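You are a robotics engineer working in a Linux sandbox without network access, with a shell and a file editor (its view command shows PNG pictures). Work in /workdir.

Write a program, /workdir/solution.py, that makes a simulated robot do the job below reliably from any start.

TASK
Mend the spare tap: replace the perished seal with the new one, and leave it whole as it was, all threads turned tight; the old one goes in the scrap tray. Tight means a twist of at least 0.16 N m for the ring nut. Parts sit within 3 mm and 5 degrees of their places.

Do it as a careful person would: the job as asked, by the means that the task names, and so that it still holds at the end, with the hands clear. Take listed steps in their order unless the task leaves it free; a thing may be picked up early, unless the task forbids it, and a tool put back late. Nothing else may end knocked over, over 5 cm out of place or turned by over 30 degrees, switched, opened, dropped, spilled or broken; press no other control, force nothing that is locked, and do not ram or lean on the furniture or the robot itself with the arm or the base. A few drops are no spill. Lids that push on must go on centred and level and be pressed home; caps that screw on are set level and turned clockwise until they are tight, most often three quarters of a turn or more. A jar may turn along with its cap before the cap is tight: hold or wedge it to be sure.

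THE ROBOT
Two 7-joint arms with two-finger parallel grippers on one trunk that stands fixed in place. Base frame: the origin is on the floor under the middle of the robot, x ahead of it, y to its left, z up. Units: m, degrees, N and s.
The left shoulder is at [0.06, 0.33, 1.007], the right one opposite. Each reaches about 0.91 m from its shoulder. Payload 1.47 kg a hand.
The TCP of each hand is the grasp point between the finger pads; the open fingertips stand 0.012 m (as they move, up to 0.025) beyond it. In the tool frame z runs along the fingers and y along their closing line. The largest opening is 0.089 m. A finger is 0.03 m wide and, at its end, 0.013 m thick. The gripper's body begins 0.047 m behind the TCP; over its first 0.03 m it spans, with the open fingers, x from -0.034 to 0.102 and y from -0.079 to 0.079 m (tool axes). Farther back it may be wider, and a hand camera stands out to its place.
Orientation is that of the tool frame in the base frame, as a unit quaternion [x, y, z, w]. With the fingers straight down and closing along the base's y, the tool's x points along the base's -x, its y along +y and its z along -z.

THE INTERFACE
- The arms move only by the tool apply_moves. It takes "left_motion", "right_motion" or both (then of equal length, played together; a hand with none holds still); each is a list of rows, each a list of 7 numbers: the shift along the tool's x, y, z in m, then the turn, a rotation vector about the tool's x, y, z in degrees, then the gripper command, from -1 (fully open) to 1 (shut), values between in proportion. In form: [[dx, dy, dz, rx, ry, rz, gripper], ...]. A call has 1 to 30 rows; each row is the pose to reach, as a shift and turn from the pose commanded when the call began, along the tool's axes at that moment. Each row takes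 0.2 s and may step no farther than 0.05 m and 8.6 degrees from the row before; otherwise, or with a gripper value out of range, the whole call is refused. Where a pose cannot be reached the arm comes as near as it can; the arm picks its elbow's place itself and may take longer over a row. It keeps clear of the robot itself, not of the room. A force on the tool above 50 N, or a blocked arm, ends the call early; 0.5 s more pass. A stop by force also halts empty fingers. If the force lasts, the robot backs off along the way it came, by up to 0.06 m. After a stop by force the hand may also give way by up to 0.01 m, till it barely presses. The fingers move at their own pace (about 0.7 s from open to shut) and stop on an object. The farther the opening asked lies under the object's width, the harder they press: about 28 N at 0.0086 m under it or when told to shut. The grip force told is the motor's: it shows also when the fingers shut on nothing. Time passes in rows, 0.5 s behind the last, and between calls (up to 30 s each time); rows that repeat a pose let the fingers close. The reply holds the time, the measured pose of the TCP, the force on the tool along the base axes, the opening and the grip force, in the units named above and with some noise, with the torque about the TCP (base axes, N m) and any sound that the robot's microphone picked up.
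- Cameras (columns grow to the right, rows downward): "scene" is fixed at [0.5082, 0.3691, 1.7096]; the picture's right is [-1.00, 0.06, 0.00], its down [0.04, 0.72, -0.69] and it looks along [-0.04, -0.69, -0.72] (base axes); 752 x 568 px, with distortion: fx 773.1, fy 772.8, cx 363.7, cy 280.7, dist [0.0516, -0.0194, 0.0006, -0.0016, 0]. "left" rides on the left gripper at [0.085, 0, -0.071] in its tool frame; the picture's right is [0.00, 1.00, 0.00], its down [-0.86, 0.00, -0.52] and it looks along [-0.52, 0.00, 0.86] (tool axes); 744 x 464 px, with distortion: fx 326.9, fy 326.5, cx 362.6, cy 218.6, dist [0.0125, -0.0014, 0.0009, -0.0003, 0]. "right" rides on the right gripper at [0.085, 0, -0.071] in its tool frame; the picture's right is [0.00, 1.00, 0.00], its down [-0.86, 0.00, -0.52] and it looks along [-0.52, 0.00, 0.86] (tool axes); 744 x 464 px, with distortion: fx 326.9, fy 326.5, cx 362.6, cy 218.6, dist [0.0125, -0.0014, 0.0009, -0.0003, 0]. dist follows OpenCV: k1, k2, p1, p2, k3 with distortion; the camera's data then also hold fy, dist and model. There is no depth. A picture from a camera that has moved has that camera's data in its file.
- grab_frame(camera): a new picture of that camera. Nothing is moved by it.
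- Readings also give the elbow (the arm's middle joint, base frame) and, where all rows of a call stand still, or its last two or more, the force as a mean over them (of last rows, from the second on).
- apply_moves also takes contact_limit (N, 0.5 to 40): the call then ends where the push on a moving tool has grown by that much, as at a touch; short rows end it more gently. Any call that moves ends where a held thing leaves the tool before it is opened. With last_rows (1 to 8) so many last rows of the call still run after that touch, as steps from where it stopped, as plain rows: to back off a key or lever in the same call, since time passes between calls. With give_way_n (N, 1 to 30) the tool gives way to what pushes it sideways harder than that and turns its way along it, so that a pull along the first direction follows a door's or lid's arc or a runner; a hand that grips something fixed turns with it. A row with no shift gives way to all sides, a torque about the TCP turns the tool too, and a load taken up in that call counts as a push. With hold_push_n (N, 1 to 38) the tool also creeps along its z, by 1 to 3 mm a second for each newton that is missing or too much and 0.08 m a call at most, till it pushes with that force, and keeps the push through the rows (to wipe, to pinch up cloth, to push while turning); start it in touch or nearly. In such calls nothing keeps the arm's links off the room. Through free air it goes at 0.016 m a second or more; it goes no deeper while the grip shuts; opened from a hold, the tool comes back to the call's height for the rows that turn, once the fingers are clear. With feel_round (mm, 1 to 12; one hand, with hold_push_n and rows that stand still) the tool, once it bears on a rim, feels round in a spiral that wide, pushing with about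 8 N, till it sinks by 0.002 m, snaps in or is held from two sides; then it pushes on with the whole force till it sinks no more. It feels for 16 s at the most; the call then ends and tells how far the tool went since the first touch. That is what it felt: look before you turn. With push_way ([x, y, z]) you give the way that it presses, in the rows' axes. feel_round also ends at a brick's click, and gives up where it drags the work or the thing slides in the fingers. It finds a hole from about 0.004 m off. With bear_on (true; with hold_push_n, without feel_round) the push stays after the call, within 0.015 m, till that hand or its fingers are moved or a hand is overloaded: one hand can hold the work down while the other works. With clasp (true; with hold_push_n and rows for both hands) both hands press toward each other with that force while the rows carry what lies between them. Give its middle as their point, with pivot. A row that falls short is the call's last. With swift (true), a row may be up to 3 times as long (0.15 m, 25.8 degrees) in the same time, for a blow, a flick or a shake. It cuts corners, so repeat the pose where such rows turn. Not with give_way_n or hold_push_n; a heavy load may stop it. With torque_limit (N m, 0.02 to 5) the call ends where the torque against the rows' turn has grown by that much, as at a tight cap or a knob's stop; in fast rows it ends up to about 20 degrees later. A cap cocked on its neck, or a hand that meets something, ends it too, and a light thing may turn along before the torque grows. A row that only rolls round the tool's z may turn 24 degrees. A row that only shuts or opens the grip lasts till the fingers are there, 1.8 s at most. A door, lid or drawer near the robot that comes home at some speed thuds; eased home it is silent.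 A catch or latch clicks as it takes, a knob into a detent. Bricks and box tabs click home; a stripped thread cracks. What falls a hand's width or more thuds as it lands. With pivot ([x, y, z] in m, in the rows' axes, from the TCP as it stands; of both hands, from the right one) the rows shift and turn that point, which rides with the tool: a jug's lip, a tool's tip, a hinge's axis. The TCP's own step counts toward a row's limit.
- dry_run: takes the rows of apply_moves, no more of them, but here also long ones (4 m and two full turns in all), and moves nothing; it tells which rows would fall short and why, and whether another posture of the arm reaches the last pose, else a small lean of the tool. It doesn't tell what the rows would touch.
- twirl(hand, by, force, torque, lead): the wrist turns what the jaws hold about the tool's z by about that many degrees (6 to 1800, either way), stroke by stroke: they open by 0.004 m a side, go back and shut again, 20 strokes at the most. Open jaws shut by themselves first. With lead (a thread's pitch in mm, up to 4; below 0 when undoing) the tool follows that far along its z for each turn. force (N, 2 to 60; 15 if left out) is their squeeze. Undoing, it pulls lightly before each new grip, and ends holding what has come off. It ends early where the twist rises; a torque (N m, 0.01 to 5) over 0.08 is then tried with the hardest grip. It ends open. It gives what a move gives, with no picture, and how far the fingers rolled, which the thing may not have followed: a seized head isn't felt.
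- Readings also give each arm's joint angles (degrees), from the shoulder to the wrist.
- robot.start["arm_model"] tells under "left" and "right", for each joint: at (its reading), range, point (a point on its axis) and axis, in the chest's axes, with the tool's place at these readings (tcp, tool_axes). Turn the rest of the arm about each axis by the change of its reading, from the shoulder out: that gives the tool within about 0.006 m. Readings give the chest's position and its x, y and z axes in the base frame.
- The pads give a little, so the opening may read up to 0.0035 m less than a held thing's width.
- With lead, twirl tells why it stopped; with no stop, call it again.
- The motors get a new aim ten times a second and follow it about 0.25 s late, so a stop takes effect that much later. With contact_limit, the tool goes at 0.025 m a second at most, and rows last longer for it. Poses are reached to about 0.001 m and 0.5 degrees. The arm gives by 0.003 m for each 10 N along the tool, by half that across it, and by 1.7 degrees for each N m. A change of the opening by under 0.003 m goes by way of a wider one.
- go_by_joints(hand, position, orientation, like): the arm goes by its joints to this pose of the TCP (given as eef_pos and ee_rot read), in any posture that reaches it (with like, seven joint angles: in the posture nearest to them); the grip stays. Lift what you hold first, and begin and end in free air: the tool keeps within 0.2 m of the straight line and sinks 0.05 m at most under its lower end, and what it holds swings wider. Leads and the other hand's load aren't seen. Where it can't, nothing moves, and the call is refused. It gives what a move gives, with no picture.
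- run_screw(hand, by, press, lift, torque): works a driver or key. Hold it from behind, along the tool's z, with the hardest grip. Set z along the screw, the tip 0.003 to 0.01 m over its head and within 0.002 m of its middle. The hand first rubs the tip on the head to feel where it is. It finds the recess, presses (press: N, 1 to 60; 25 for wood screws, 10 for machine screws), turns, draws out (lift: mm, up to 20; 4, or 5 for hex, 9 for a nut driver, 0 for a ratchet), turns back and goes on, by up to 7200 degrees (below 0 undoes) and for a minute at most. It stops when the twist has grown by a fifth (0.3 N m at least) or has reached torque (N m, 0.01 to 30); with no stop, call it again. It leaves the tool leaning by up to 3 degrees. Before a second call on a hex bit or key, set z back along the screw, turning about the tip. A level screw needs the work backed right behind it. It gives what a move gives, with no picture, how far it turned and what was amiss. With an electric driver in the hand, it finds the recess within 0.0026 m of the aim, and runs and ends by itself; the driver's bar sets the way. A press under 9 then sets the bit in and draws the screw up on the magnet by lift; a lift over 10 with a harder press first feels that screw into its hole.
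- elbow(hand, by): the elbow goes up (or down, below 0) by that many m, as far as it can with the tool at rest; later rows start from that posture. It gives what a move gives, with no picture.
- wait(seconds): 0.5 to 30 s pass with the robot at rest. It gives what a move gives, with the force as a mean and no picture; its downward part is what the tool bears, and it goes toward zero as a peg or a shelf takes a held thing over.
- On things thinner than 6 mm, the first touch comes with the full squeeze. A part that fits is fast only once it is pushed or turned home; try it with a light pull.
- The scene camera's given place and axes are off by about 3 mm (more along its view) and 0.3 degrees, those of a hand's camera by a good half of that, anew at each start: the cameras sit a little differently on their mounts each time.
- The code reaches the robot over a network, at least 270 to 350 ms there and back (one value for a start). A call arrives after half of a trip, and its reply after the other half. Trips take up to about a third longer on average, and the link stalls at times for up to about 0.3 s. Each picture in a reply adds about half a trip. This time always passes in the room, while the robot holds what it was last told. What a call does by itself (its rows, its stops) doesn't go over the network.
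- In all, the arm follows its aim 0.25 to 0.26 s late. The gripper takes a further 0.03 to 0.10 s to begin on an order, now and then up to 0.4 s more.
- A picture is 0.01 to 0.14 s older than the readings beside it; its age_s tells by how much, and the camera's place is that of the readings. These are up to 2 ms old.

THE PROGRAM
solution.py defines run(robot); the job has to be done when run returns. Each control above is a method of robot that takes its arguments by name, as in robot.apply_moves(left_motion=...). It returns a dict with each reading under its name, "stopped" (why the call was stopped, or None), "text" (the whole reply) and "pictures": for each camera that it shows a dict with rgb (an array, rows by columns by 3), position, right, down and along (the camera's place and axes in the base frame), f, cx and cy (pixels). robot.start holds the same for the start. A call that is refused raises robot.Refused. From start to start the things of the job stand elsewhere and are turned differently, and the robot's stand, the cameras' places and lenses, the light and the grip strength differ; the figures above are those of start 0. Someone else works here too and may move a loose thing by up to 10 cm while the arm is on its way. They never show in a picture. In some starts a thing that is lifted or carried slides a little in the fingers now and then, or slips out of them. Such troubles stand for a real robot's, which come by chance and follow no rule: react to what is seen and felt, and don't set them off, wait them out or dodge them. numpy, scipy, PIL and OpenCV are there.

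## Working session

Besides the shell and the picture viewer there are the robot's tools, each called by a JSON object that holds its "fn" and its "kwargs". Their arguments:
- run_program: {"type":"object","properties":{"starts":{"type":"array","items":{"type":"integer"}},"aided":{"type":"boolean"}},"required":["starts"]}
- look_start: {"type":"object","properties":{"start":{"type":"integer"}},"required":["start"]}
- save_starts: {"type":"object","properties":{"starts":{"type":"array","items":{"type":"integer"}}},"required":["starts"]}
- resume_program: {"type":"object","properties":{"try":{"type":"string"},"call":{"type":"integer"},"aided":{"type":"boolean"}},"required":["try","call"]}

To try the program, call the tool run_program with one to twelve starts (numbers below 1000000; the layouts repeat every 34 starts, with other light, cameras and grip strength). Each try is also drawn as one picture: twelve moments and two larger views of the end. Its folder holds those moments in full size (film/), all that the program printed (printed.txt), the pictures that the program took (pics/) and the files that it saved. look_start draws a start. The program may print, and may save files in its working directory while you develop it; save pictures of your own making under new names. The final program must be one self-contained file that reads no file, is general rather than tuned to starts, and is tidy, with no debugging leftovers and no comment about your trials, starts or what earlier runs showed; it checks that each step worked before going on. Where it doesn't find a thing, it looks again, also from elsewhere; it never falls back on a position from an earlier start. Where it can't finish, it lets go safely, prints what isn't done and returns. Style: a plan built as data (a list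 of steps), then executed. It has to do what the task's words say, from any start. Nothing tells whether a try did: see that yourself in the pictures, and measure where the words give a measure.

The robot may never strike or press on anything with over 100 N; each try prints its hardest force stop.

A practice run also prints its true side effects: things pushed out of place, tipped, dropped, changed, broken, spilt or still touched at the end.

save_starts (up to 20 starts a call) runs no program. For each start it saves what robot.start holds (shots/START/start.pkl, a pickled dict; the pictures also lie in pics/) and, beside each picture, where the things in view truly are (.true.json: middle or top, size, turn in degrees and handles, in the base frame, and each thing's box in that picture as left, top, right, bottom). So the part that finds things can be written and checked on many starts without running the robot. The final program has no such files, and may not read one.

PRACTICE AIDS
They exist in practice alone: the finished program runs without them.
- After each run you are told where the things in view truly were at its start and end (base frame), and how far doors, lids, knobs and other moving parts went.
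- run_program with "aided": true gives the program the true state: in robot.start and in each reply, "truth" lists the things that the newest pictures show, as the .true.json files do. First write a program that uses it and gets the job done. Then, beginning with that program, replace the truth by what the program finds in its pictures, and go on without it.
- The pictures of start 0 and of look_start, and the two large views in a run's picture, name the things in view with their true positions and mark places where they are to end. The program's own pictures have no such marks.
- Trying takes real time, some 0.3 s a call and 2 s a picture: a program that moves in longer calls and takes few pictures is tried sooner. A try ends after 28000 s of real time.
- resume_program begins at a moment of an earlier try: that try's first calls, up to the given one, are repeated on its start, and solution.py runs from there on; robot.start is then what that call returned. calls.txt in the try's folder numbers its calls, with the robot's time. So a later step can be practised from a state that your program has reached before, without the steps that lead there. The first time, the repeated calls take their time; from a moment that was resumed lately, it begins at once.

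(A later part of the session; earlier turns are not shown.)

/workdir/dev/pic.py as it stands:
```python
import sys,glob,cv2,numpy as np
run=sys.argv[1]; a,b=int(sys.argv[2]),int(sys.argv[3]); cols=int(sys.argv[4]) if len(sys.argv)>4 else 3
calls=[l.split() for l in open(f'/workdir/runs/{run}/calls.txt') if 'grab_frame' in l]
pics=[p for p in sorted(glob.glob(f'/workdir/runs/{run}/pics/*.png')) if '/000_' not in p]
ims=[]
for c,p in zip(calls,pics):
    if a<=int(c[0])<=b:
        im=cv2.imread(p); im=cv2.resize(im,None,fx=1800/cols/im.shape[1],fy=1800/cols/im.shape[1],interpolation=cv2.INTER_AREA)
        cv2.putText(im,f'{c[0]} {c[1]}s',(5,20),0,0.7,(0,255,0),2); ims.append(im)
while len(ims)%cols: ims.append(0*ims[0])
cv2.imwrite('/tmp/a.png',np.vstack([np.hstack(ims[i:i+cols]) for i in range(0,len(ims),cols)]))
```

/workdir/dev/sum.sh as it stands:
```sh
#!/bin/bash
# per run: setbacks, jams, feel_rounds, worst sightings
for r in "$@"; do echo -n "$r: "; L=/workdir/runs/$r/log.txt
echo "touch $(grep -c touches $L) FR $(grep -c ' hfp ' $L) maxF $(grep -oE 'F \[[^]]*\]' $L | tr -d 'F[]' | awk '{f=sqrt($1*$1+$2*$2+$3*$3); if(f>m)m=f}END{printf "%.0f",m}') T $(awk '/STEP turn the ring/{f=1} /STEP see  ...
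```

View /tmp/b.png

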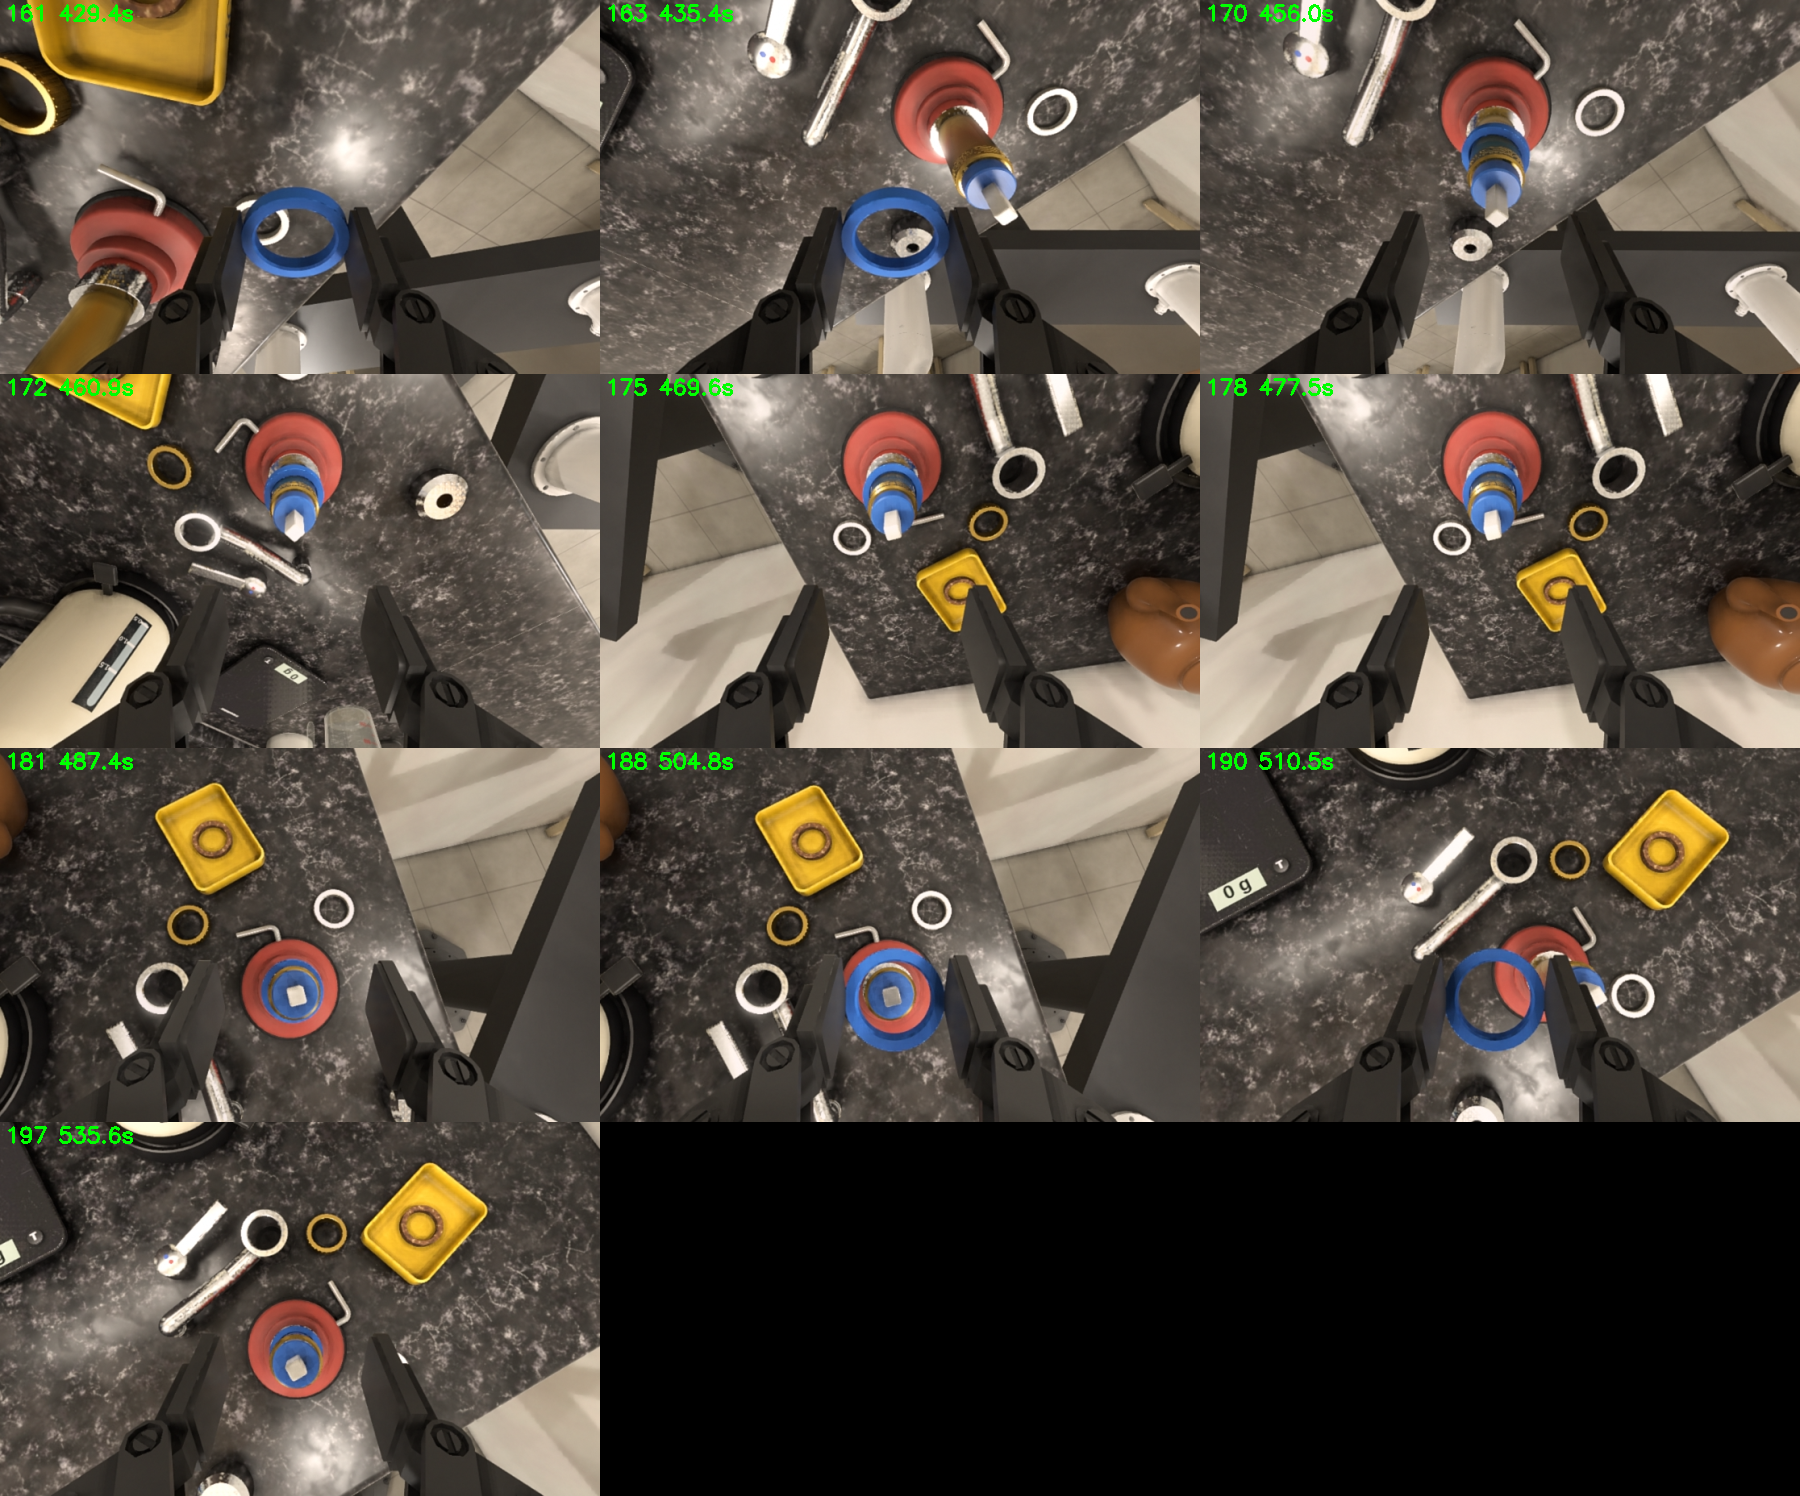

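View /tmp/a.png

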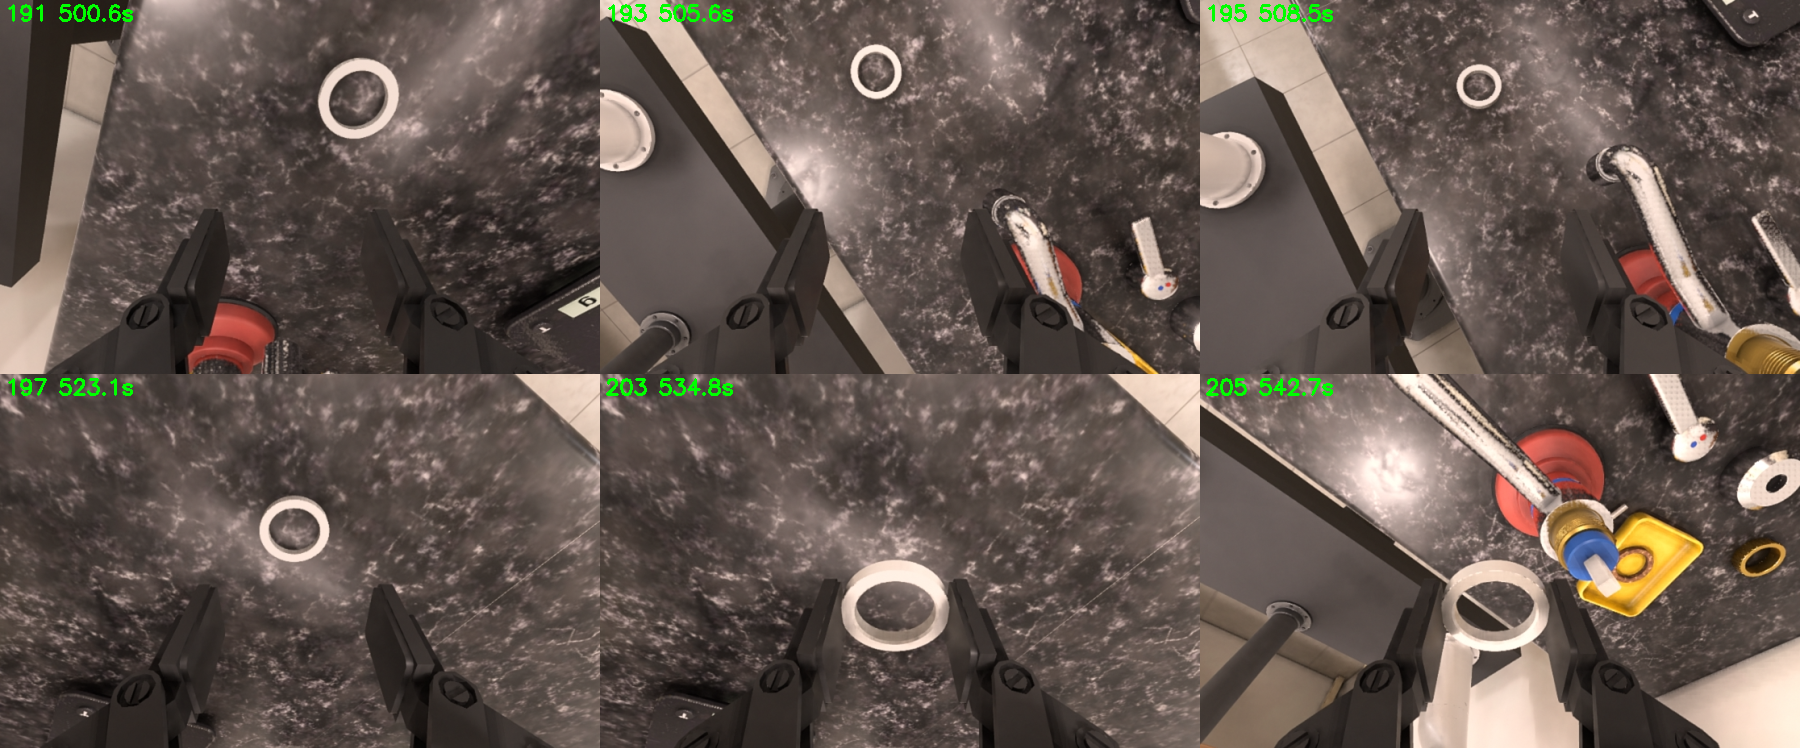

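{"fn": "run_program", "kwargs": {"starts": [341,346,352,357,362,369], "aided": false}}

```text
start 341: the program ran to its end; ended at 809 s after 316 calls; force stops 0; side effects: none; picture: runs/045_start341/film.png
truly, at the start (base frame, m): new seal middle [0.368, -0.105, 0.904], turned -77.0 degrees; swivel spout middle [0.49, 0.004, 1.0], turned -90.0 degrees; slip ring middle [0.49, -0.059, 1.014], turned -90.0 degrees; tap shroud middle [0.49, -0.06, 1.036], turned -90.0 degrees; tap handle middle [0.456, -0.06, 1.07], turned -90.0 degrees; perished seal middle [0.49, -0.06, 0.964], turned -90.0 degrees; scrap top [0.509, -0.217, 0.904], turned 146.0 degrees
truly, at the end (base frame, m): new seal middle [0.49, -0.06, 0.964], turned -94.0 degrees; swivel spout middle [0.49, 0.003, 1.0], turned -90.0 degrees; slip ring middle [0.49, -0.06, 1.014], turned 163.0 degrees; tap shroud middle [0.49, -0.06, 1.036], turned 14.0 degrees; tap handle middle [0.456, -0.06, 1.07], turned -90.0 degrees; perished seal middle [0.509, -0.215, 0.908], turned -134.0 degrees; scrap top [0.509, -0.217, 0.904], turned 146.0 degrees; scrap tray middle [0.509, -0.217, 0.911], turned 146.0 degrees
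truly, parts that move: kettle switch turns from 0 (shut) to 14 (open) degrees: 0 at the start, 0 to 0 on the way, 0 at the end; kettle lid turns from 0 (shut) to 82 (open) degrees: -0 at the start, -0 to -0 on the way, -0 at the end; kitchen scale tare button slides from 0 (shut) to 2 (open) mm: -0 at the start, -0 to -0 on the way, -0 at the end; middle cupboard drawer slides from 0 (shut) to 473 (open) mm: 0 at the start, 0 to 0 on the way, 0 at the end; left pan cupboard door turns from 0 (shut) to 108 (open) degrees: 0 at the start, 0 to 0 on the way, 0 at the end
The tap is mended.

start 346: the program ran to its end; ended at 851 s after 329 calls; force stops 0; side effects: none; picture: runs/045_start346/film.png
truly, at the start (base frame, m): new seal middle [0.452, -0.111, 0.904], turned 80.0 degrees; swivel spout middle [0.54, -0.096, 1.0], turned -90.0 degrees; slip ring middle [0.54, -0.159, 1.014], turned -90.0 degrees; tap shroud middle [0.54, -0.16, 1.036], turned -90.0 degrees; tap handle middle [0.506, -0.16, 1.07], turned -90.0 degrees; perished seal middle [0.54, -0.16, 0.964], turned -90.0 degrees; scrap top [0.553, -0.415, 0.904], turned 117.0 degrees; scrap tray middle [0.553, -0.415, 0.911], turned 117.0 degrees
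truly, at the end (base frame, m): new seal middle [0.54, -0.16, 0.964], turned -50.0 degrees; swivel spout middle [0.538, -0.096, 1.001], turned -89.0 degrees; slip ring middle [0.54, -0.16, 1.014], turned -91.0 degrees; tap shroud middle [0.54, -0.16, 1.036], turned -29.0 degrees; tap handle middle [0.506, -0.16, 1.07], turned -90.0 degrees; perished seal middle [0.555, -0.414, 0.908], turned 152.0 degrees; scrap top [0.553, -0.415, 0.904], turned 117.0 degrees; scrap tray middle [0.553, -0.415, 0.911], turned 117.0 degrees
truly, parts that move: kettle switch turns from 0 (shut) to 14 (open) degrees: 0 at the start, 0 to 0 on the way, 0 at the end; kitchen scale tare button slides from 0 (shut) to 2 (open) mm: -0 at the start, -0 to -0 on the way, -0 at the end; middle cupboard drawer slides from 0 (shut) to 473 (open) mm: 0 at the start, 0 to 0 on the way, 0 at the end; left pan cupboard door turns from 0 (shut) to 108 (open) degrees: 0 at the start, 0 to 0 on the way, 0 at the end
The tap is mended.

start 352: the program ran to its end; ended at 811 s after 332 calls; force stops 0; side effects: none; picture: runs/045_start352/film.png
truly, at the start (base frame, m): new seal middle [0.474, 0.004, 0.904], turned -55.0 degrees; swivel spout middle [0.59, 0.004, 1.0], turned -90.0 degrees; slip ring middle [0.59, -0.059, 1.014], turned -90.0 degrees; tap shroud middle [0.59, -0.06, 1.036], turned -90.0 degrees; tap handle middle [0.556, -0.06, 1.07], turned -90.0 degrees; perished seal middle [0.59, -0.06, 0.964], turned -90.0 degrees; scrap top [0.651, -0.216, 0.904], turned -55.0 degrees
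truly, at the end (base frame, m): new seal middle [0.59, -0.06, 0.964], turned -71.0 degrees; swivel spout middle [0.59, 0.003, 1.0], turned -91.0 degrees; slip ring middle [0.59, -0.06, 1.014], turned -111.0 degrees; tap shroud middle [0.59, -0.06, 1.036], turned -120.0 degrees; tap handle middle [0.556, -0.06, 1.07], turned -90.0 degrees; perished seal middle [0.649, -0.215, 0.908], turned -29.0 degrees; scrap top [0.651, -0.215, 0.904], turned -55.0 degrees; scrap tray middle [0.651, -0.215, 0.911], turned -55.0 degrees
truly, parts that move: kettle switch turns from 0 (shut) to 14 (open) degrees: 0 at the start, 0 to 0 on the way, 0 at the end; kettle lid turns from 0 (shut) to 82 (open) degrees: -0 at the start, -0 to -0 on the way, -0 at the end; kitchen scale tare button slides from 0 (shut) to 2 (open) mm: -0 at the start, -0 to -0 on the way, -0 at the end; right pan cupboard door turns from 0 (shut) to 108 (open) degrees: 0 at the start, 0 to 0 on the way, 0 at the end; left pan cupboard door turns from 0 (shut) to 108 (open) degrees: 0 at the start, 0 to 0 on the way, 0 at the end; middle cupboard drawer slides from 0 (shut) to 473 (open) mm: 0 at the start, 0 to 0 on the way, 0 at the end
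The tap is mended.

start 357: the program ran to its end; ended at 833 s after 322 calls; force stops 0; side effects: none; picture: runs/045_start357/film.png
truly, at the start (base frame, m): new seal middle [0.461, -0.197, 0.904], turned 172.0 degrees; swivel spout middle [0.54, 0.004, 1.0], turned -90.0 degrees; slip ring middle [0.54, -0.059, 1.014], turned -90.0 degrees; tap shroud middle [0.54, -0.06, 1.036], turned -90.0 degrees; tap handle middle [0.506, -0.06, 1.07], turned -90.0 degrees; perished seal middle [0.54, -0.06, 0.964], turned -90.0 degrees; scrap top [0.612, -0.203, 0.904], turned -107.0 degrees; scrap tray middle [0.612, -0.203, 0.911], turned -107.0 degrees
truly, at the end (base frame, m): new seal middle [0.54, -0.06, 0.964], turned -146.0 degrees; swivel spout middle [0.538, 0.003, 1.0], turned -88.0 degrees; slip ring middle [0.539, -0.06, 1.014], turned -135.0 degrees; tap shroud middle [0.54, -0.06, 1.036], turned -135.0 degrees; tap handle middle [0.506, -0.06, 1.07], turned -90.0 degrees; perished seal middle [0.611, -0.202, 0.908], turned -90.0 degrees; scrap top [0.613, -0.203, 0.904], turned -107.0 degrees; scrap tray middle [0.613, -0.203, 0.911], turned -107.0 degrees
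truly, parts that move: kettle switch turns from 0 (shut) to 14 (open) degrees: 0 at the start, 0 to 0 on the way, 0 at the end; kettle lid turns from 0 (shut) to 82 (open) degrees: -0 at the start, -0 to -0 on the way, -0 at the end; kitchen scale tare button slides from 0 (shut) to 2 (open) mm: -0 at the start, -0 to -0 on the way, -0 at the end; right pan cupboard door turns from 0 (shut) to 108 (open) degrees: 0 at the start, 0 to 0 on the way, 0 at the end
The tap is mended.

start 362: the program ran to its end; ended at 813 s after 315 calls; force stops 0; side effects: none; picture: runs/045_start362/film.png
truly, at the start (base frame, m): new seal middle [0.446, -0.112, 0.904], turned -8.0 degrees; swivel spout middle [0.54, 0.004, 1.0], turned -90.0 degrees; slip ring middle [0.54, -0.059, 1.014], turned -90.0 degrees; tap shroud middle [0.54, -0.06, 1.036], turned -90.0 degrees; tap handle middle [0.506, -0.06, 1.07], turned -90.0 degrees; perished seal middle [0.54, -0.06, 0.964], turned -90.0 degrees; scrap top [0.477, -0.236, 0.904], turned 74.0 degrees; scrap tray middle [0.477, -0.236, 0.911], turned 74.0 degrees
truly, at the end (base frame, m): new seal middle [0.539, -0.06, 0.964], turned 136.0 degrees; swivel spout middle [0.541, 0.003, 1.0], turned -92.0 degrees; slip ring middle [0.54, -0.06, 1.014], turned 148.0 degrees; tap shroud middle [0.54, -0.06, 1.036], turned 119.0 degrees; tap handle middle [0.506, -0.06, 1.07], turned -90.0 degrees; perished seal middle [0.476, -0.237, 0.908], turned -89.0 degrees; scrap top [0.477, -0.236, 0.904], turned 74.0 degrees; scrap tray middle [0.477, -0.236, 0.911], turned 74.0 degrees
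truly, parts that move: kettle switch turns from 0 (shut) to 14 (open) degrees: 0 at the start, 0 to 0 on the way, 0 at the end; kettle lid turns from 0 (shut) to 82 (open) degrees: -0 at the start, -0 to -0 on the way, -0 at the end; kitchen scale tare button slides from 0 (shut) to 2 (open) mm: -0 at the start, -0 to -0 on the way, -0 at the end; middle cupboard drawer slides from 0 (shut) to 473 (open) mm: 0 at the start, 0 to 0 on the way, 0 at the end; right pan cupboard door turns from 0 (shut) to 108 (open) degrees: 0 at the start, 0 to 0 on the way, 0 at the end; left pan cupboard door turns from 0 (shut) to 108 (open) degrees: 0 at the start, 0 to 0 on the way, 0 at the end
The tap is mended.

start 369: the program ran to its end; ended at 906 s after 346 calls; force stops 0; side effects: none; picture: runs/045_start369/film.png
truly, at the start (base frame, m): new seal middle [0.44, -0.126, 0.904], turned 137.0 degrees; swivel spout middle [0.59, -0.046, 1.0], turned -90.0 degrees; slip ring middle [0.59, -0.109, 1.014], turned -90.0 degrees; tap shroud middle [0.59, -0.11, 1.036], turned -90.0 degrees; tap handle middle [0.556, -0.11, 1.07], turned -90.0 degrees; perished seal middle [0.59, -0.11, 0.964], turned -90.0 degrees; scrap top [0.609, -0.284, 0.904], turned -99.0 degrees
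truly, at the end (base frame, m): new seal middle [0.59, -0.11, 0.964], turned 161.0 degrees; swivel spout middle [0.59, -0.047, 1.0], turned -91.0 degrees; slip ring middle [0.589, -0.11, 1.014], turned -90.0 degrees; tap shroud middle [0.59, -0.11, 1.036], turned -60.0 degrees; tap handle middle [0.556, -0.11, 1.07], turned -89.0 degrees; perished seal middle [0.607, -0.284, 0.908], turned -73.0 degrees; scrap top [0.61, -0.284, 0.904], turned -99.0 degrees; scrap tray middle [0.61, -0.284, 0.911], turned -99.0 degrees
truly, parts that move: kettle switch turns from 0 (shut) to 14 (open) degrees: 0 at the start, 0 to 0 on the way, 0 at the end; kitchen scale tare button slides from 0 (shut) to 2 (open) mm: -0 at the start, -0 to -0 on the way, -0 at the end; middle cupboard drawer slides from 0 (shut) to 473 (open) mm: 0 at the start, 0 to 0 on the way, 0 at the end; left pan cupboard door turns from 0 (shut) to 108 (open) degrees: 0 at the start, 0 to 0 on the way, 0 at the end
Setback (put the slip ring back): stopped in row 5 (right hand): the held thing left the tool; the commanded pose is now the measured one
The tap is mended.
```

```bash
cd /workdir; awk '$4=="grab_frame"{printf "%s@%s ",$1,$2}' runs/045_start369/calls.txt; python3 dev/pic.py 045_start369 196 232 4; grep -l "left the tool\|slipped out" runs/*/printed.txt | tr '\n' ' '
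```

```text
4@12.9 6@16.2 8@19.2 10@24.7 13@32.5 15@36.5 17@69.0 22@79.8 29@102.3 31@108.2 36@122.2 43@140.8 45@146.8 94@267.4 101@286.4 103@291.3 109@306.7 115@322.5 118@329.2 125@347.7 131@362.9 134@369.6 150@403.5 152@409.1 158@419.0 160@423.2 166@435.2 168@440.8 175@462.8 177@466.4 183@478.2 185@484.0 192@522.0 194@527.3 200@539.1 203@548.5 207@555.0 209@560.0 211@565.7 213@575.1 218@588.0 220@592.9 227@611.4 229@616.4 235@628.5 237@635.6 242@648.2 244@650.8 293@779.2 295@783.2 297@786.2 299@792.7 305@804.5 308@814.7 315@831.5 318@839.2 324@851.6 327@863.3 336@880.8 339@889.5 342@895.2 344@900.3 345@901.3 runs/014_start58/printed.txt runs/020_start141/printed.txt runs/020_start143/printed.txt runs/022_start149/printed.txt runs/026_start150/printed.txt runs/029_start171/printed.txt runs/029_start172/printed.txt runs/038_start180/printed.txt runs/039_start212/printed.txt runs/041_start204/printed.txt runs/041_start216/printed.txt runs/041_start228/printed.txt runs/041_start234/printed.txt runs/041_start235/printed.txt runs/042_start216/printed.txt runs/043_start251/printed.txt runs/045_start369/printed.txt 
```

View /tmp/a.png

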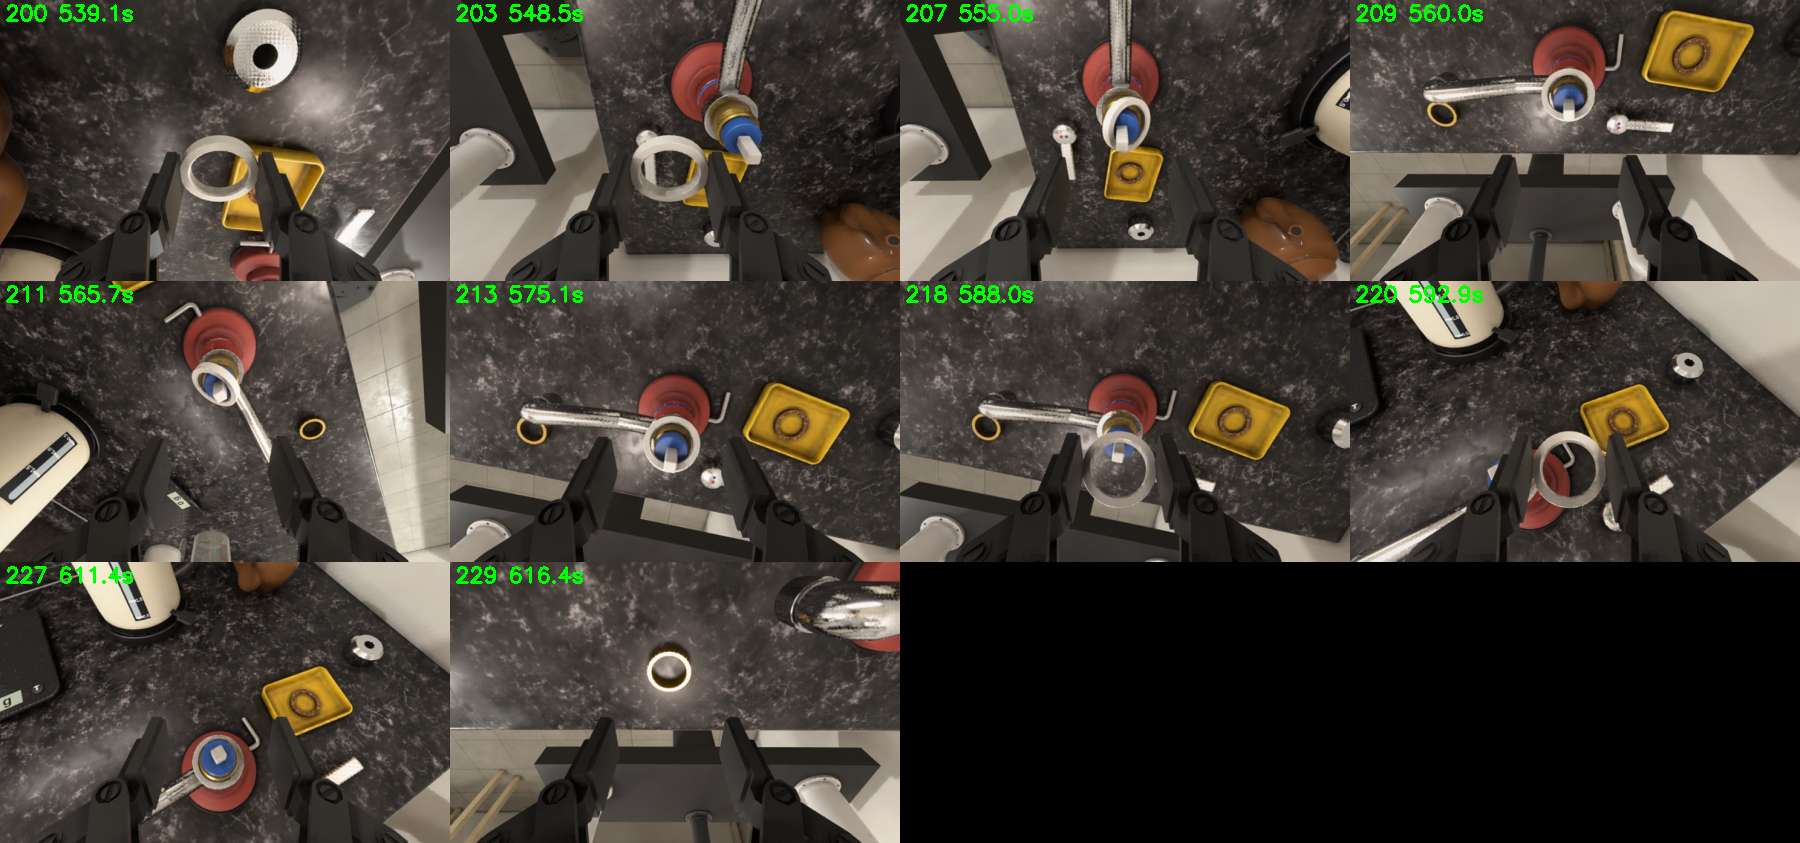

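```bash
cd /workdir; for f in $(grep -l "left the tool\|slipped out" runs/*/printed.txt); do echo "== $f"; grep "left the tool\|slipped out" $f | cut -c1-150 | head -3; done; cat dev/faultlist.py; cat dev/faults.py; sed -n 195,215p runs/045_start369/calls.txt | tr '\n' ';'
```

```text
== runs/014_start58/printed.txt
take_off ['handle'] stopped in row 13 (left hand): the held thing left the tool; the commanded pose is now the measured one
== runs/020_start141/printed.txt
#25 Setback (take the handle off): the held thing left the tool (induced)
#48 Setback (take the handle off): stopped in row 24 (right hand): the held thing left the tool; the commanded pose is now the measure
== runs/020_start143/printed.txt
#141 Setback (put the old seal in the scrap tray): the held thing left the tool (induced)
#178 Setback (fit the new seal): the held thing left the tool (induced)
== runs/022_start149/printed.txt
#150 Setback (drill handle): the handle slipped out of the fingers
#208 Setback (take the shroud off): stopped in row 4 (right hand): the held thing left the tool; the commanded pose is now the measured
#262 Setback (take the shroud off): the shroud slipped out of the fingers
== runs/026_start150/printed.txt
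<run_path>.Setback: stopped in row 13 (right hand): the held thing left the tool; the commanded pose is now the measured one
== runs/029_start171/printed.txt
#107 Setback (take the slip ring off): stopped in row 21 (right hand): the held thing left the tool; the commanded pose is now the meas
#197 Setback (again on spout): the spout slipped out of the fingers
#250 Setback (again on spout): stopped in row 7 (right hand): the held thing left the tool; the commanded pose is now the measured one
== runs/029_start172/printed.txt
#38 Setback (take the shroud off): stopped in row 15 (right hand): the held thing left the tool; the commanded pose is now the measure
#240 Setback (take the shroud off): stopped in row 3 (right hand): the held thing left the tool; the commanded pose is now the measured
== runs/038_start180/printed.txt
#123 Setback (take the spout off): stopped in row 12 (right hand): the held thing left the tool; the commanded pose is now the measured
#172 Setback (again off spout): stopped in row 9 (right hand): the held thing left the tool; the commanded pose is now the measured one
== runs/039_start212/printed.txt
#175 Setback (put the spout back): stopped in row 9 (right hand): the held thing left the tool; the commanded pose is now the measured 
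== runs/041_start204/printed.txt
#144 Setback (put the old seal in the scrap tray): the held thing left the tool (induced)
#304 Setback (put the shroud back): the held thing left the tool (induced)
== runs/041_start216/printed.txt
#38 Setback (take the shroud off): the held thing left the tool (induced)
#165 Setback (take the shroud off): stopped in row 1 (right hand): the held thing left the tool; the commanded pose is now the measured
#177 Setback (take the shroud off): stopped in row 3 (right hand): the held thing left the tool; the commanded pose is now the measured
== runs/041_start228/printed.txt
#39 Setback (take the shroud off): the held thing left the tool (induced)
== runs/041_start234/printed.txt
#38 Setback (take the shroud off): the held thing left the tool (induced)
== runs/041_start235/printed.txt
#26 Setback (take the handle off): the held thing left the tool (induced)
#389 Setback (put the ring nut back): the held thing left the tool (induced)
== runs/042_start216/printed.txt
#40 Setback (take the shroud off): the held thing left the tool (induced)
== runs/043_start251/printed.txt
#94 Setback (undo the ring nut): the ring nut slipped out of the fingers
#231 Setback (put the slip ring back): stopped in row 10 (right hand): the held thing left the tool; the commanded pose is now the meas
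== runs/045_start369/printed.txt
Setback (put the slip ring back): stopped in row 5 (right hand): the held thing left the tool; the commanded pose is now the measured one
AIM = {}; SKEW = {}; AGAIN = {}; DROP = {}
DRILL = {236: [("take the handle off", None, 0), ("take the handle off", "handle", 3)], 237: [("take the handle off", None, 0), ("take the handle off", "handle", 3)]}


# ---- dev: induced troubles
import os
try: START = int(os.getcwd().rsplit('start', 1)[1].split('/')[0])
except Exception: START = -1
AIM = {139: {'handle': 2}, 142: {'shroud': 2}}
DROP = {}
exec(open('/workdir/dev/faultlist.py').read())
_line_up = Handler.line_up
def _bad_line_up(self, part, height):
    hand = _line_up(self, part, height)
    if len(self.failures) < AIM.get(START, {}).get(part.name, 0):
        hand = pose([0.0021, -0.0021, 0]) @ hand; note('INDUCED aim'); self.arm.move(self.over(hand))
    return hand
Handler.line_up = _bad_line_up
_travel, SEEN = Scout.travel, {}
def _bad_travel(self, target):
    if self.held:
        n = SEEN[self.held.name] = SEEN.get(self.held.name, 0) + 1
        share = DROP.get(START, {}).get((self.held.name, n))
        if share is not None:
            path = [self.arm.aim, *self.arm.between(self.arm.aim, target, 0.01)]; mid = path[int(share * (len(path) - 1))]
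            _travel(self, raised(mid, max(0, self.over(mid)[2, 3] - mid[2, 3])))
            note('INDUCED drop'); self.arm.set_opening(self.width + 0.012); self.arm.set_opening(0)
            raise Setback('the held thing left the tool (induced)')
    _travel(self, target)
Scout.travel = _bad_travel
_dice = np.random.default_rng(START)
_count = {}
def drill(job, part):
    job.fetch(part)
    if not job.wary:
        n = _count[part.name] = _count.get(part.name, 0) + 1
        hand = job.choose_spot(part, job.hold, part.rests[0]); low = raised(hand, 0.17)
        if n % 2:
            for _ in range(300):
                axes = turn(UP * _dice.random() * 360) @ hand[:3, :3] @ turn([_dice.choice([-58, 58]), 0, 0] if part.name != 'shroud' else [0, 60, 0])
                low = pose(hand[:3, 3], axes); pts = apply(low, np.r_[hand_points(job.width), apply(job.hold, part.shape.spots)])
                low = raised(low, 0.92 - pts[:, 2].min())
                if job.usable(low) and job.strain(low) < 0.01 and job.clearance(low, job.width, part) > 0.012: break
            else: low = raised(hand, 0.17)
        low = job.arm.drawn_in(raised(low, 0.04)); low = raised(low, -0.04); job.travel(job.over(low)); job.arm.move(low); note('INDUCED drop'); job.arm.set_opening(job.width + 0.025); job.arm.move(job.arm.drawn_in(job.arm.aim @ pose(UP * -0.04))); job.arm.set_opening(0)
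        raise Setback('induced drop')
    job.put_aside(part)
for _after, _name, _n in DRILL.get(START, []):
    _k = [w for w, *_ in PLAN].index(_after) + 1
    if _name is None: del PLAN[_k:-1]
    else: PLAN[_k:_k] = [('drill ' + _name, drill, _name)] * _n
def onoff(job, part):
    job.put_on(part)
def offon(job, part):
    job.take_off(part)
if START in SKEW:
    _line_up2, _lift = Handler.line_up, Handler.lift
    def _skew_line_up(self, part, height):
        hand = _line_up2(self, part, height)
        if not self.wary:
            d = heading(_dice.random() * 360) * SKEW[START] * _dice.random() ** 0.5; hand = pose(d) @ hand; note('INDUCED aim', d * 1000); self.arm.move(self.over(hand))
        return hand
    def _skew_lift(self, part):
        if not self.wary and self.bench.on_post(part) and part.name in ('spout', 'old seal'):
            d = heading(_dice.random() * 360) * SKEW[START] * _dice.random() ** 0.5; note('INDUCED skew', d * 1000); self.arm.feel(pose(d) @ self.arm.aim, 3)
        _lift(self, part)
    Handler.line_up, Handler.lift = _skew_line_up, _skew_lift
for _after, _name, _n in AGAIN.get(START, []):
    _k = [w for w, *_ in PLAN].index(_after) + 1
    PLAN[_k:_k] = [('again on ' + _name, onoff, _name), ('again off ' + _name, offon, _name)] * _n
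195 529.5 s apply_moves;196 530.9 s apply_moves;197 534.5 s apply_moves;198 536.3 s apply_moves;199 538.7 s apply_moves;200 539.1 s grab_frame;201 546.2 s apply_moves;202 548.2 s apply_moves;203 548.5 s grab_frame;204 551.5 s apply_moves;205 553.1 s apply_moves;206 554.6 s apply_moves;207 555.0 s grab_frame;208 559.7 s apply_moves;209 560.0 s grab_frame;210 565.3 s apply_moves;211 565.7 s grab_frame;212 574.7 s apply_moves;213 575.1 s grab_frame;214 577.3 s apply_moves;215 580.8 s apply_moves;
```

```bash
cd /workdir; cat dev/hooks.py; dev/sum.sh $(ls runs | grep -E '^04[0-3]_' ) 2>/dev/null | head -40
```

```text
# ---- dev hooks
import pickle, time, builtins
np.set_printoptions(precision=4, suppress=True, linewidth=220)
TRUE = {'handle': 'tap handle', 'shroud': 'tap shroud', 'ring nut': 'ring nut', 'slip ring': 'slip ring', 'spout': 'swivel spout', 'old seal': 'perished seal', 'new seal': 'new seal', 'scrap tray': 'scrap tray'}
OFF = {'handle': [.034, 0, .0165], 'spout': [.0635, 0, .033], 'scrap tray': [0, 0, .011]}
THINGS, SHOTS, CALLS, JOB, AXIS = {}, [], [0], [None], []
def note(*a):
    with open('log.txt', 'a') as f: builtins.print(*a, file=f)
def print(*a):
    note('!!', *a); builtins.print(f'#{CALLS[0]}', ' '.join(map(str, a))[:130])
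def true_err(thing, P):
    t = THINGS.get(TRUE.get(thing.name))
    if not t: return None, None
    return (apply(P, np.array(OFF.get(thing.name, [0, 0, thing.bulk[0][3] / 2]))) - t['centre']) * 1000, t.get('tilt')
def note_sighting(thing, s):
    if s is None: return note('   sight', thing.name, None)
    e, tilt = true_err(thing, s.pose)
    note('   sight', thing.name, s.pose[:3, 3], f't{tilt_of(s.pose):.0f} y{bearing(s.pose[:3, 0]):.1f}', np.round([s.edges, s.colour, s.visible, s.merit], 2), *([] if e is None else ['err', e.round(1), f'T{tilt}']))
def note_post(b, shift, s):
    e = (b.axis + shift)[:2] - AXIS if AXIS else np.zeros(2)
    note('   post', (shift[:2] * 1000).round(1), np.round([s.edges, s.colour, s.visible], 2), 'err', (e * 1000).round(1))
def note_hold(job, view):
    slide = six_of(job.hold @ np.linalg.inv(job.first_hold)); d = (job.hold - job.first_hold)[:3, 3] * 1000
    note('   hold', job.held.name, d.round(1), slide[3:].round(1), job.makeshift)
def note_aim(job, hand):
    note('   aim', ((job.arm.measured - hand)[:3, 3] * 1000).round(1))
class Proxy:
    def __init__(s, robot): s._r = robot; s.start = robot.start; s.Refused = robot.Refused
    def __getattr__(s, name):
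        def call(**kw):
            r = getattr(s._r, name)(**kw); CALLS[0] += 1; j = JOB[0]
            if name == 'grab_frame':
                THINGS.clear(); THINGS.update({t['name']: t for t in r.get('truth', [])})
                if not AXIS and 'perished seal' in THINGS: AXIS[:] = THINGS['perished seal']['centre'][:2]
                h = kw['camera']
                SHOTS.append(dict(hand=pose(r[h + '_eef_pos'], Rotation.from_quat(r[h + '_ee_rot']).as_matrix()) if h + '_eef_pos' in r else None, call=CALLS[0], camera=kw['camera'], truth=dict(THINGS), mount=j.arm.mount, nominal=j.arm.camera, op=j.arm.opening, held=j.held and j.held.name, hold=j.hold,
                                  poses={t.name: t.pose for t in j.bench.things()}, yaws={n: p.yaw for n, p in j.bench.parts.items()}))
                pickle.dump(SHOTS, open('shots.pkl', 'wb')); note(CALLS[0], 'pic', len(SHOTS) - 1)
            elif name != 'dry_run':
                h = kw.get('hand') or ('left' if 'left_motion' in kw else 'right'); rows = kw.get(h + '_motion', [])
                M = pose(r[h + '_eef_pos'], Rotation.from_quat(r[h + '_ee_rot']).as_matrix()); sw, yaw = swing_and_yaw(M)
                extra = [l[:70] for l in r['text'].split('\n') if not l.startswith(('left_', 'right_', 'chest', 'clock', 'left joints', 'right joints', 'stops so far'))]
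                note(CALLS[0], f"[{r['clock']:.0f}]", len(rows), ''.join(k[0] for k in kw if not k.endswith('motion')), M[:3, 3], f'y{yaw:.0f} l{np.linalg.norm(sw):.0f}', 'F', np.round(r.get(h + '_mean force', r[h + '_force']), 1), 'T', r[h + '_torque'][2], 'op', r[h + '_opening'], 'q', np.round(r[h + '_joint angles']).astype(int), *extra)
            return r
        return call
_init = Job.__init__
def _dev_init(self, robot): _init(self, robot); JOB[0] = self
Job.__init__ = _dev_init
_run = run
def run(robot):
    try: _run(Proxy(robot))
    except SystemExit: print('exit')
    except Exception as e:
        import traceback; note(traceback.format_exc()); print('CRASH', repr(e)[:150])
040_start223: touch 0 FR 0 maxF 4 T 0.29 off -1.4 -0.3  pop:2 snap:2 
040_start224: touch 2 FR 1 maxF 5 T 0.28 off -0.3 0.5  pop:2 snap:2 
040_start225: touch 0 FR 1 maxF 6 T 0.26 off 0.8 0.5  pop:2 snap:2 
040_start226: touch 0 FR 0 maxF 1 T  off  
040_start227: touch 0 FR 1 maxF 7 T 0.26 off -2.0 1.0  pop:2 snap:2 
040_start229: touch 0 FR 2 maxF 6 T 0.27 off -1.4 0.4  pop:2 snap:2 
040_start230: touch 0 FR 2 maxF 7 T 0.28 off -0.2 0.5  pop:2 snap:2 
040_start231: touch 0 FR 2 maxF 7 T 0.28 off -0.2 0.3  pop:2 snap:2 
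040_start232: touch 0 FR 3 maxF 6 T 0.27 off 0.2 0.3  pop:2 snap:2 
040_start233: touch 0 FR 5 maxF 6 T 0.29 off 0.2 -0.5  pop:2 snap:2 
041_start204: touch 0 FR 3 maxF 9 T 0.26 off -0.9 -0.5  pop:2 snap:2 thud:1 
041_start216: touch 0 FR 0 maxF 32 T  off  pop:2 
041_start226: touch 0 FR 5 maxF 7 T 0.29 off 0.4 -0.1  pop:2 snap:2 
041_start228: touch 0 FR 0 maxF 1 T  off  pop:2 thud:2 
041_start234: touch 0 FR 0 maxF 2 T  off  pop:2 thud:1 
041_start235: touch 4 FR 3 maxF 5 T 0.22 off  pop:2 thud:3 
042_start216: touch 0 FR 0 maxF 2 T  off  pop:2 
042_start236: touch 0 FR 0 maxF 2 T  off  pop:2 thud:4 
042_start237: touch 0 FR 0 maxF 4 T  off  pop:6 snap:4 thud:3 
042_start238: touch 0 FR 0 maxF 5 T  off  pop:2 thud:2 
043_start236: touch 0 FR 0 maxF 2 T  off  pop:1 thud:3 
043_start237: touch 0 FR 0 maxF 5 T  off  pop:6 snap:4 thud:2 
043_start251: touch 1 FR 3 maxF 8 T 0.25 off 0.3 0.5  pop:2 snap:2 
043_start252: touch 0 FR 1 maxF 7 T 0.3 off -1.7 -0.0  pop:2 snap:2 
043_start262: touch 6 FR 2 maxF 7 T 0.3 off -1.2 0.3  pop:2 snap:2 
```

```bash
cd /workdir; for r in $(ls runs | grep -E '^04[03]_'); do echo "== $r"; awk '/STEP see that the spout/{f=1} /STEP put the shroud/{f=0} f' runs/$r/log.txt | grep -E "spout|heading" | grep -v STEP | cut -c1-170 | head -4; done; cat dev/off.py
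```

```text
== 040_start223
   sight spout [ 0.4894 -0.0601  0.9678] t0 y89.4 [0.32 0.92 0.68 0.69] err [-1.9 -0.6  0.8] T1
!! Setback (see that the spout points as before): the spout is hard to make out
   sight spout [ 0.4895 -0.0593  0.9676] t0 y89.6 [0.33 0.96 0.7  0.71] err [-2.   0.2  0.6] T1
   sight spout [ 0.4892 -0.0594  0.9663] t0 y88.5 [0.45 0.82 0.61 0.75] err [-1.2  0.1 -0.7] T1
== 040_start224
   sight spout [ 0.5383 -0.0602  0.9689] t0 y90.8 [0.45 0.92 0.67 0.82] err [-1.6  0.3  1.9] T1
   heading off -0.3366818869833992
== 040_start225
   sight spout [ 0.5404 -0.0604  0.967 ] t0 y92.2 [0.46 0.78 0.62 0.77] err [-1.  -0.9 -0. ] T1
   heading off 0.801015620874125
== 040_start226
== 040_start227
   sight spout [ 0.4898 -0.1109  0.9671] t0 y90.3 [0.33 0.87 0.66 0.68] err [-1.5 -0.4  0.1] T1
!! Setback (see that the spout points as before): the spout is hard to make out
   sight spout [ 0.4874 -0.1103  0.968 ] t0 y89.4 [0.36 0.93 0.68 0.73] err [-3.   0.2  1. ] T1
   sight spout [ 0.488  -0.1106  0.9661] t0 y89.3 [0.49 0.81 0.58 0.75] err [-2.2 -0.1 -0.9] T1
== 040_start229
   sight spout [ 0.4396 -0.1602  0.9691] t0 y90.0 [0.39 0.85 0.71 0.73] err [-1.4  0.3  2.1] T1
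   heading off -1.3519281388127524
== 040_start230
   sight spout [ 0.4387 -0.0604  0.9693] t0 y90.9 [0.37 0.9  0.69 0.73] err [-2.3 -0.9  2.3] T1
   heading off -0.21346868786278606
== 040_start231
   sight spout [ 0.5395 -0.0607  0.9676] t0 y90.2 [0.44 0.85 0.66 0.77] err [-0.7 -0.2  0.6] T1
   heading off -0.1664756962742615
== 040_start232
   sight spout [ 0.4899 -0.1106  0.9677] t0 y89.8 [0.31 0.96 0.71 0.7 ] err [ 0.  -0.2  0.7] T1
!! Setback (see that the spout points as before): the spout is hard to make out
   sight spout [ 0.4873 -0.1118  0.9666] t0 y90.2 [0.36 0.96 0.7  0.74] err [-2.9 -1.3 -0.4] T1
   sight spout [ 0.4885 -0.1098  0.9678] t0 y90.4 [0.47 0.92 0.62 0.83] err [-2.   0.7  0.8] T1
== 040_start233
   sight spout [ 0.5903 -0.1106  0.9664] t0 y90.9 [0.45 0.72 0.63 0.73] err [-0.7 -0.1 -0.6] T1
   heading off 0.22294435786110967
== 043_start236
== 043_start237
== 043_start251
   sight spout [ 0.4892 -0.111   0.9685] t0 y90.8 [0.4  0.95 0.69 0.78] err [-1.6 -0.5  1.5] T1
   heading off 0.3228486943738744
== 043_start252
   sight spout [ 0.489  -0.2105  0.9672] t0 y88.8 [0.39 0.81 0.67 0.72] err [-0.7 -1.   0.2] T1
   heading off -1.7275739745400642
== 043_start262
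   sight spout [0.5303 0.3027 0.9671] t0 y134.2 [0.45 0.87 0.65 0.8 ] err [ 0.  -0.8  0.1] T1
   heading off -1.1558453452545905
"""offline helpers for runs made with the new hooks"""
exec(open('/workdir/dev/vz.py').read())
import time
VERBOSE=[True]
def note(*a): VERBOSE[0] and print(*a)
def note_sighting(t,s): s is not None and note('  sight',t.name,s.pose[:3,3],round(tilt_of(s.pose)),round(bearing(s.pose[:3,0]),1),np.round([s.edges,s.colour,s.visible,s.merit],2))
def note_post(b,shift,s): note('  post',shift*1e3,s.edges)
def note_hold(*a): pass
def note_aim(*a): pass
def view_at(S,i):
    v=view_of(S[i],S[6]['mount']); v.opening=S[i]['op']; return v
def bench_at(S,i,worktop=False):
    b=Bench(); s=S[i]
    for t in b.tap,b.tray,*b.parts.values(): t.pose=s['poses'].get(t.name)
    for n,y in s['yaws'].items(): b.parts[n].yaw=y
    if worktop:
        b0=bench_at(S,6); b.worktop=Worktop([view_at(S,k) for k in range(6)],b0.axis); b.worktop.complete(b0.columns(),np.array([.06,.33 if s['camera']=='left' else -.33,1.007]))
    return b
def draw_map(b):
    w=b.worktop; T=w.points[250,250]
    im=np.repeat((w.bare*50+(w.margin>0)*40+(w.headroom>0)*40).astype(np.uint8)[...,None],3,2).copy()
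    for x,y,r,t in b.columns(): cv2.circle(im,(int((y-T[1]+.5)/.002),int((x-T[0]+.5)/.002)),int(r/.002),(255,255,0),1)
    return im[::-1,::-1]
import re, functools
@functools.lru_cache(None)
def bias(run):
    S=shots(run); A=[];Y=[]; last=None
    for l in open(f'/workdir/runs/{run}/log.txt').read().split('\n'):
        m=re.match(r'\d+ \[\d+\] \d+ \w* \[([^\]]*)\]',l)
        if m: last=np.array(m[1].split(),float)
        m=re.match(r'\d+ pic (\d+)',l)
        if m:
            s=S[int(m[1])]; v=Lazy(s,np.eye(4),s['nominal']); A.append(np.c_[v.hand[:3,:3],np.eye(3)]); Y.append(v.given[:3,3]-last)
    x=np.linalg.lstsq(np.vstack(A),np.hstack(Y),rcond=None)[0]; return x[:3],x[3:]
def view_fixed(run,S,i):
    """a view of an older run, in the frame of the readings"""
    C,b=bias(run); v=view_at(S,i); v.given=pose(-b)@v.given; v.pose=pose(-b)@v.pose; N=S[i]['nominal'].copy(); N[:3,3]=C; v.hand=v.given@np.linalg.inv(N); return v
```

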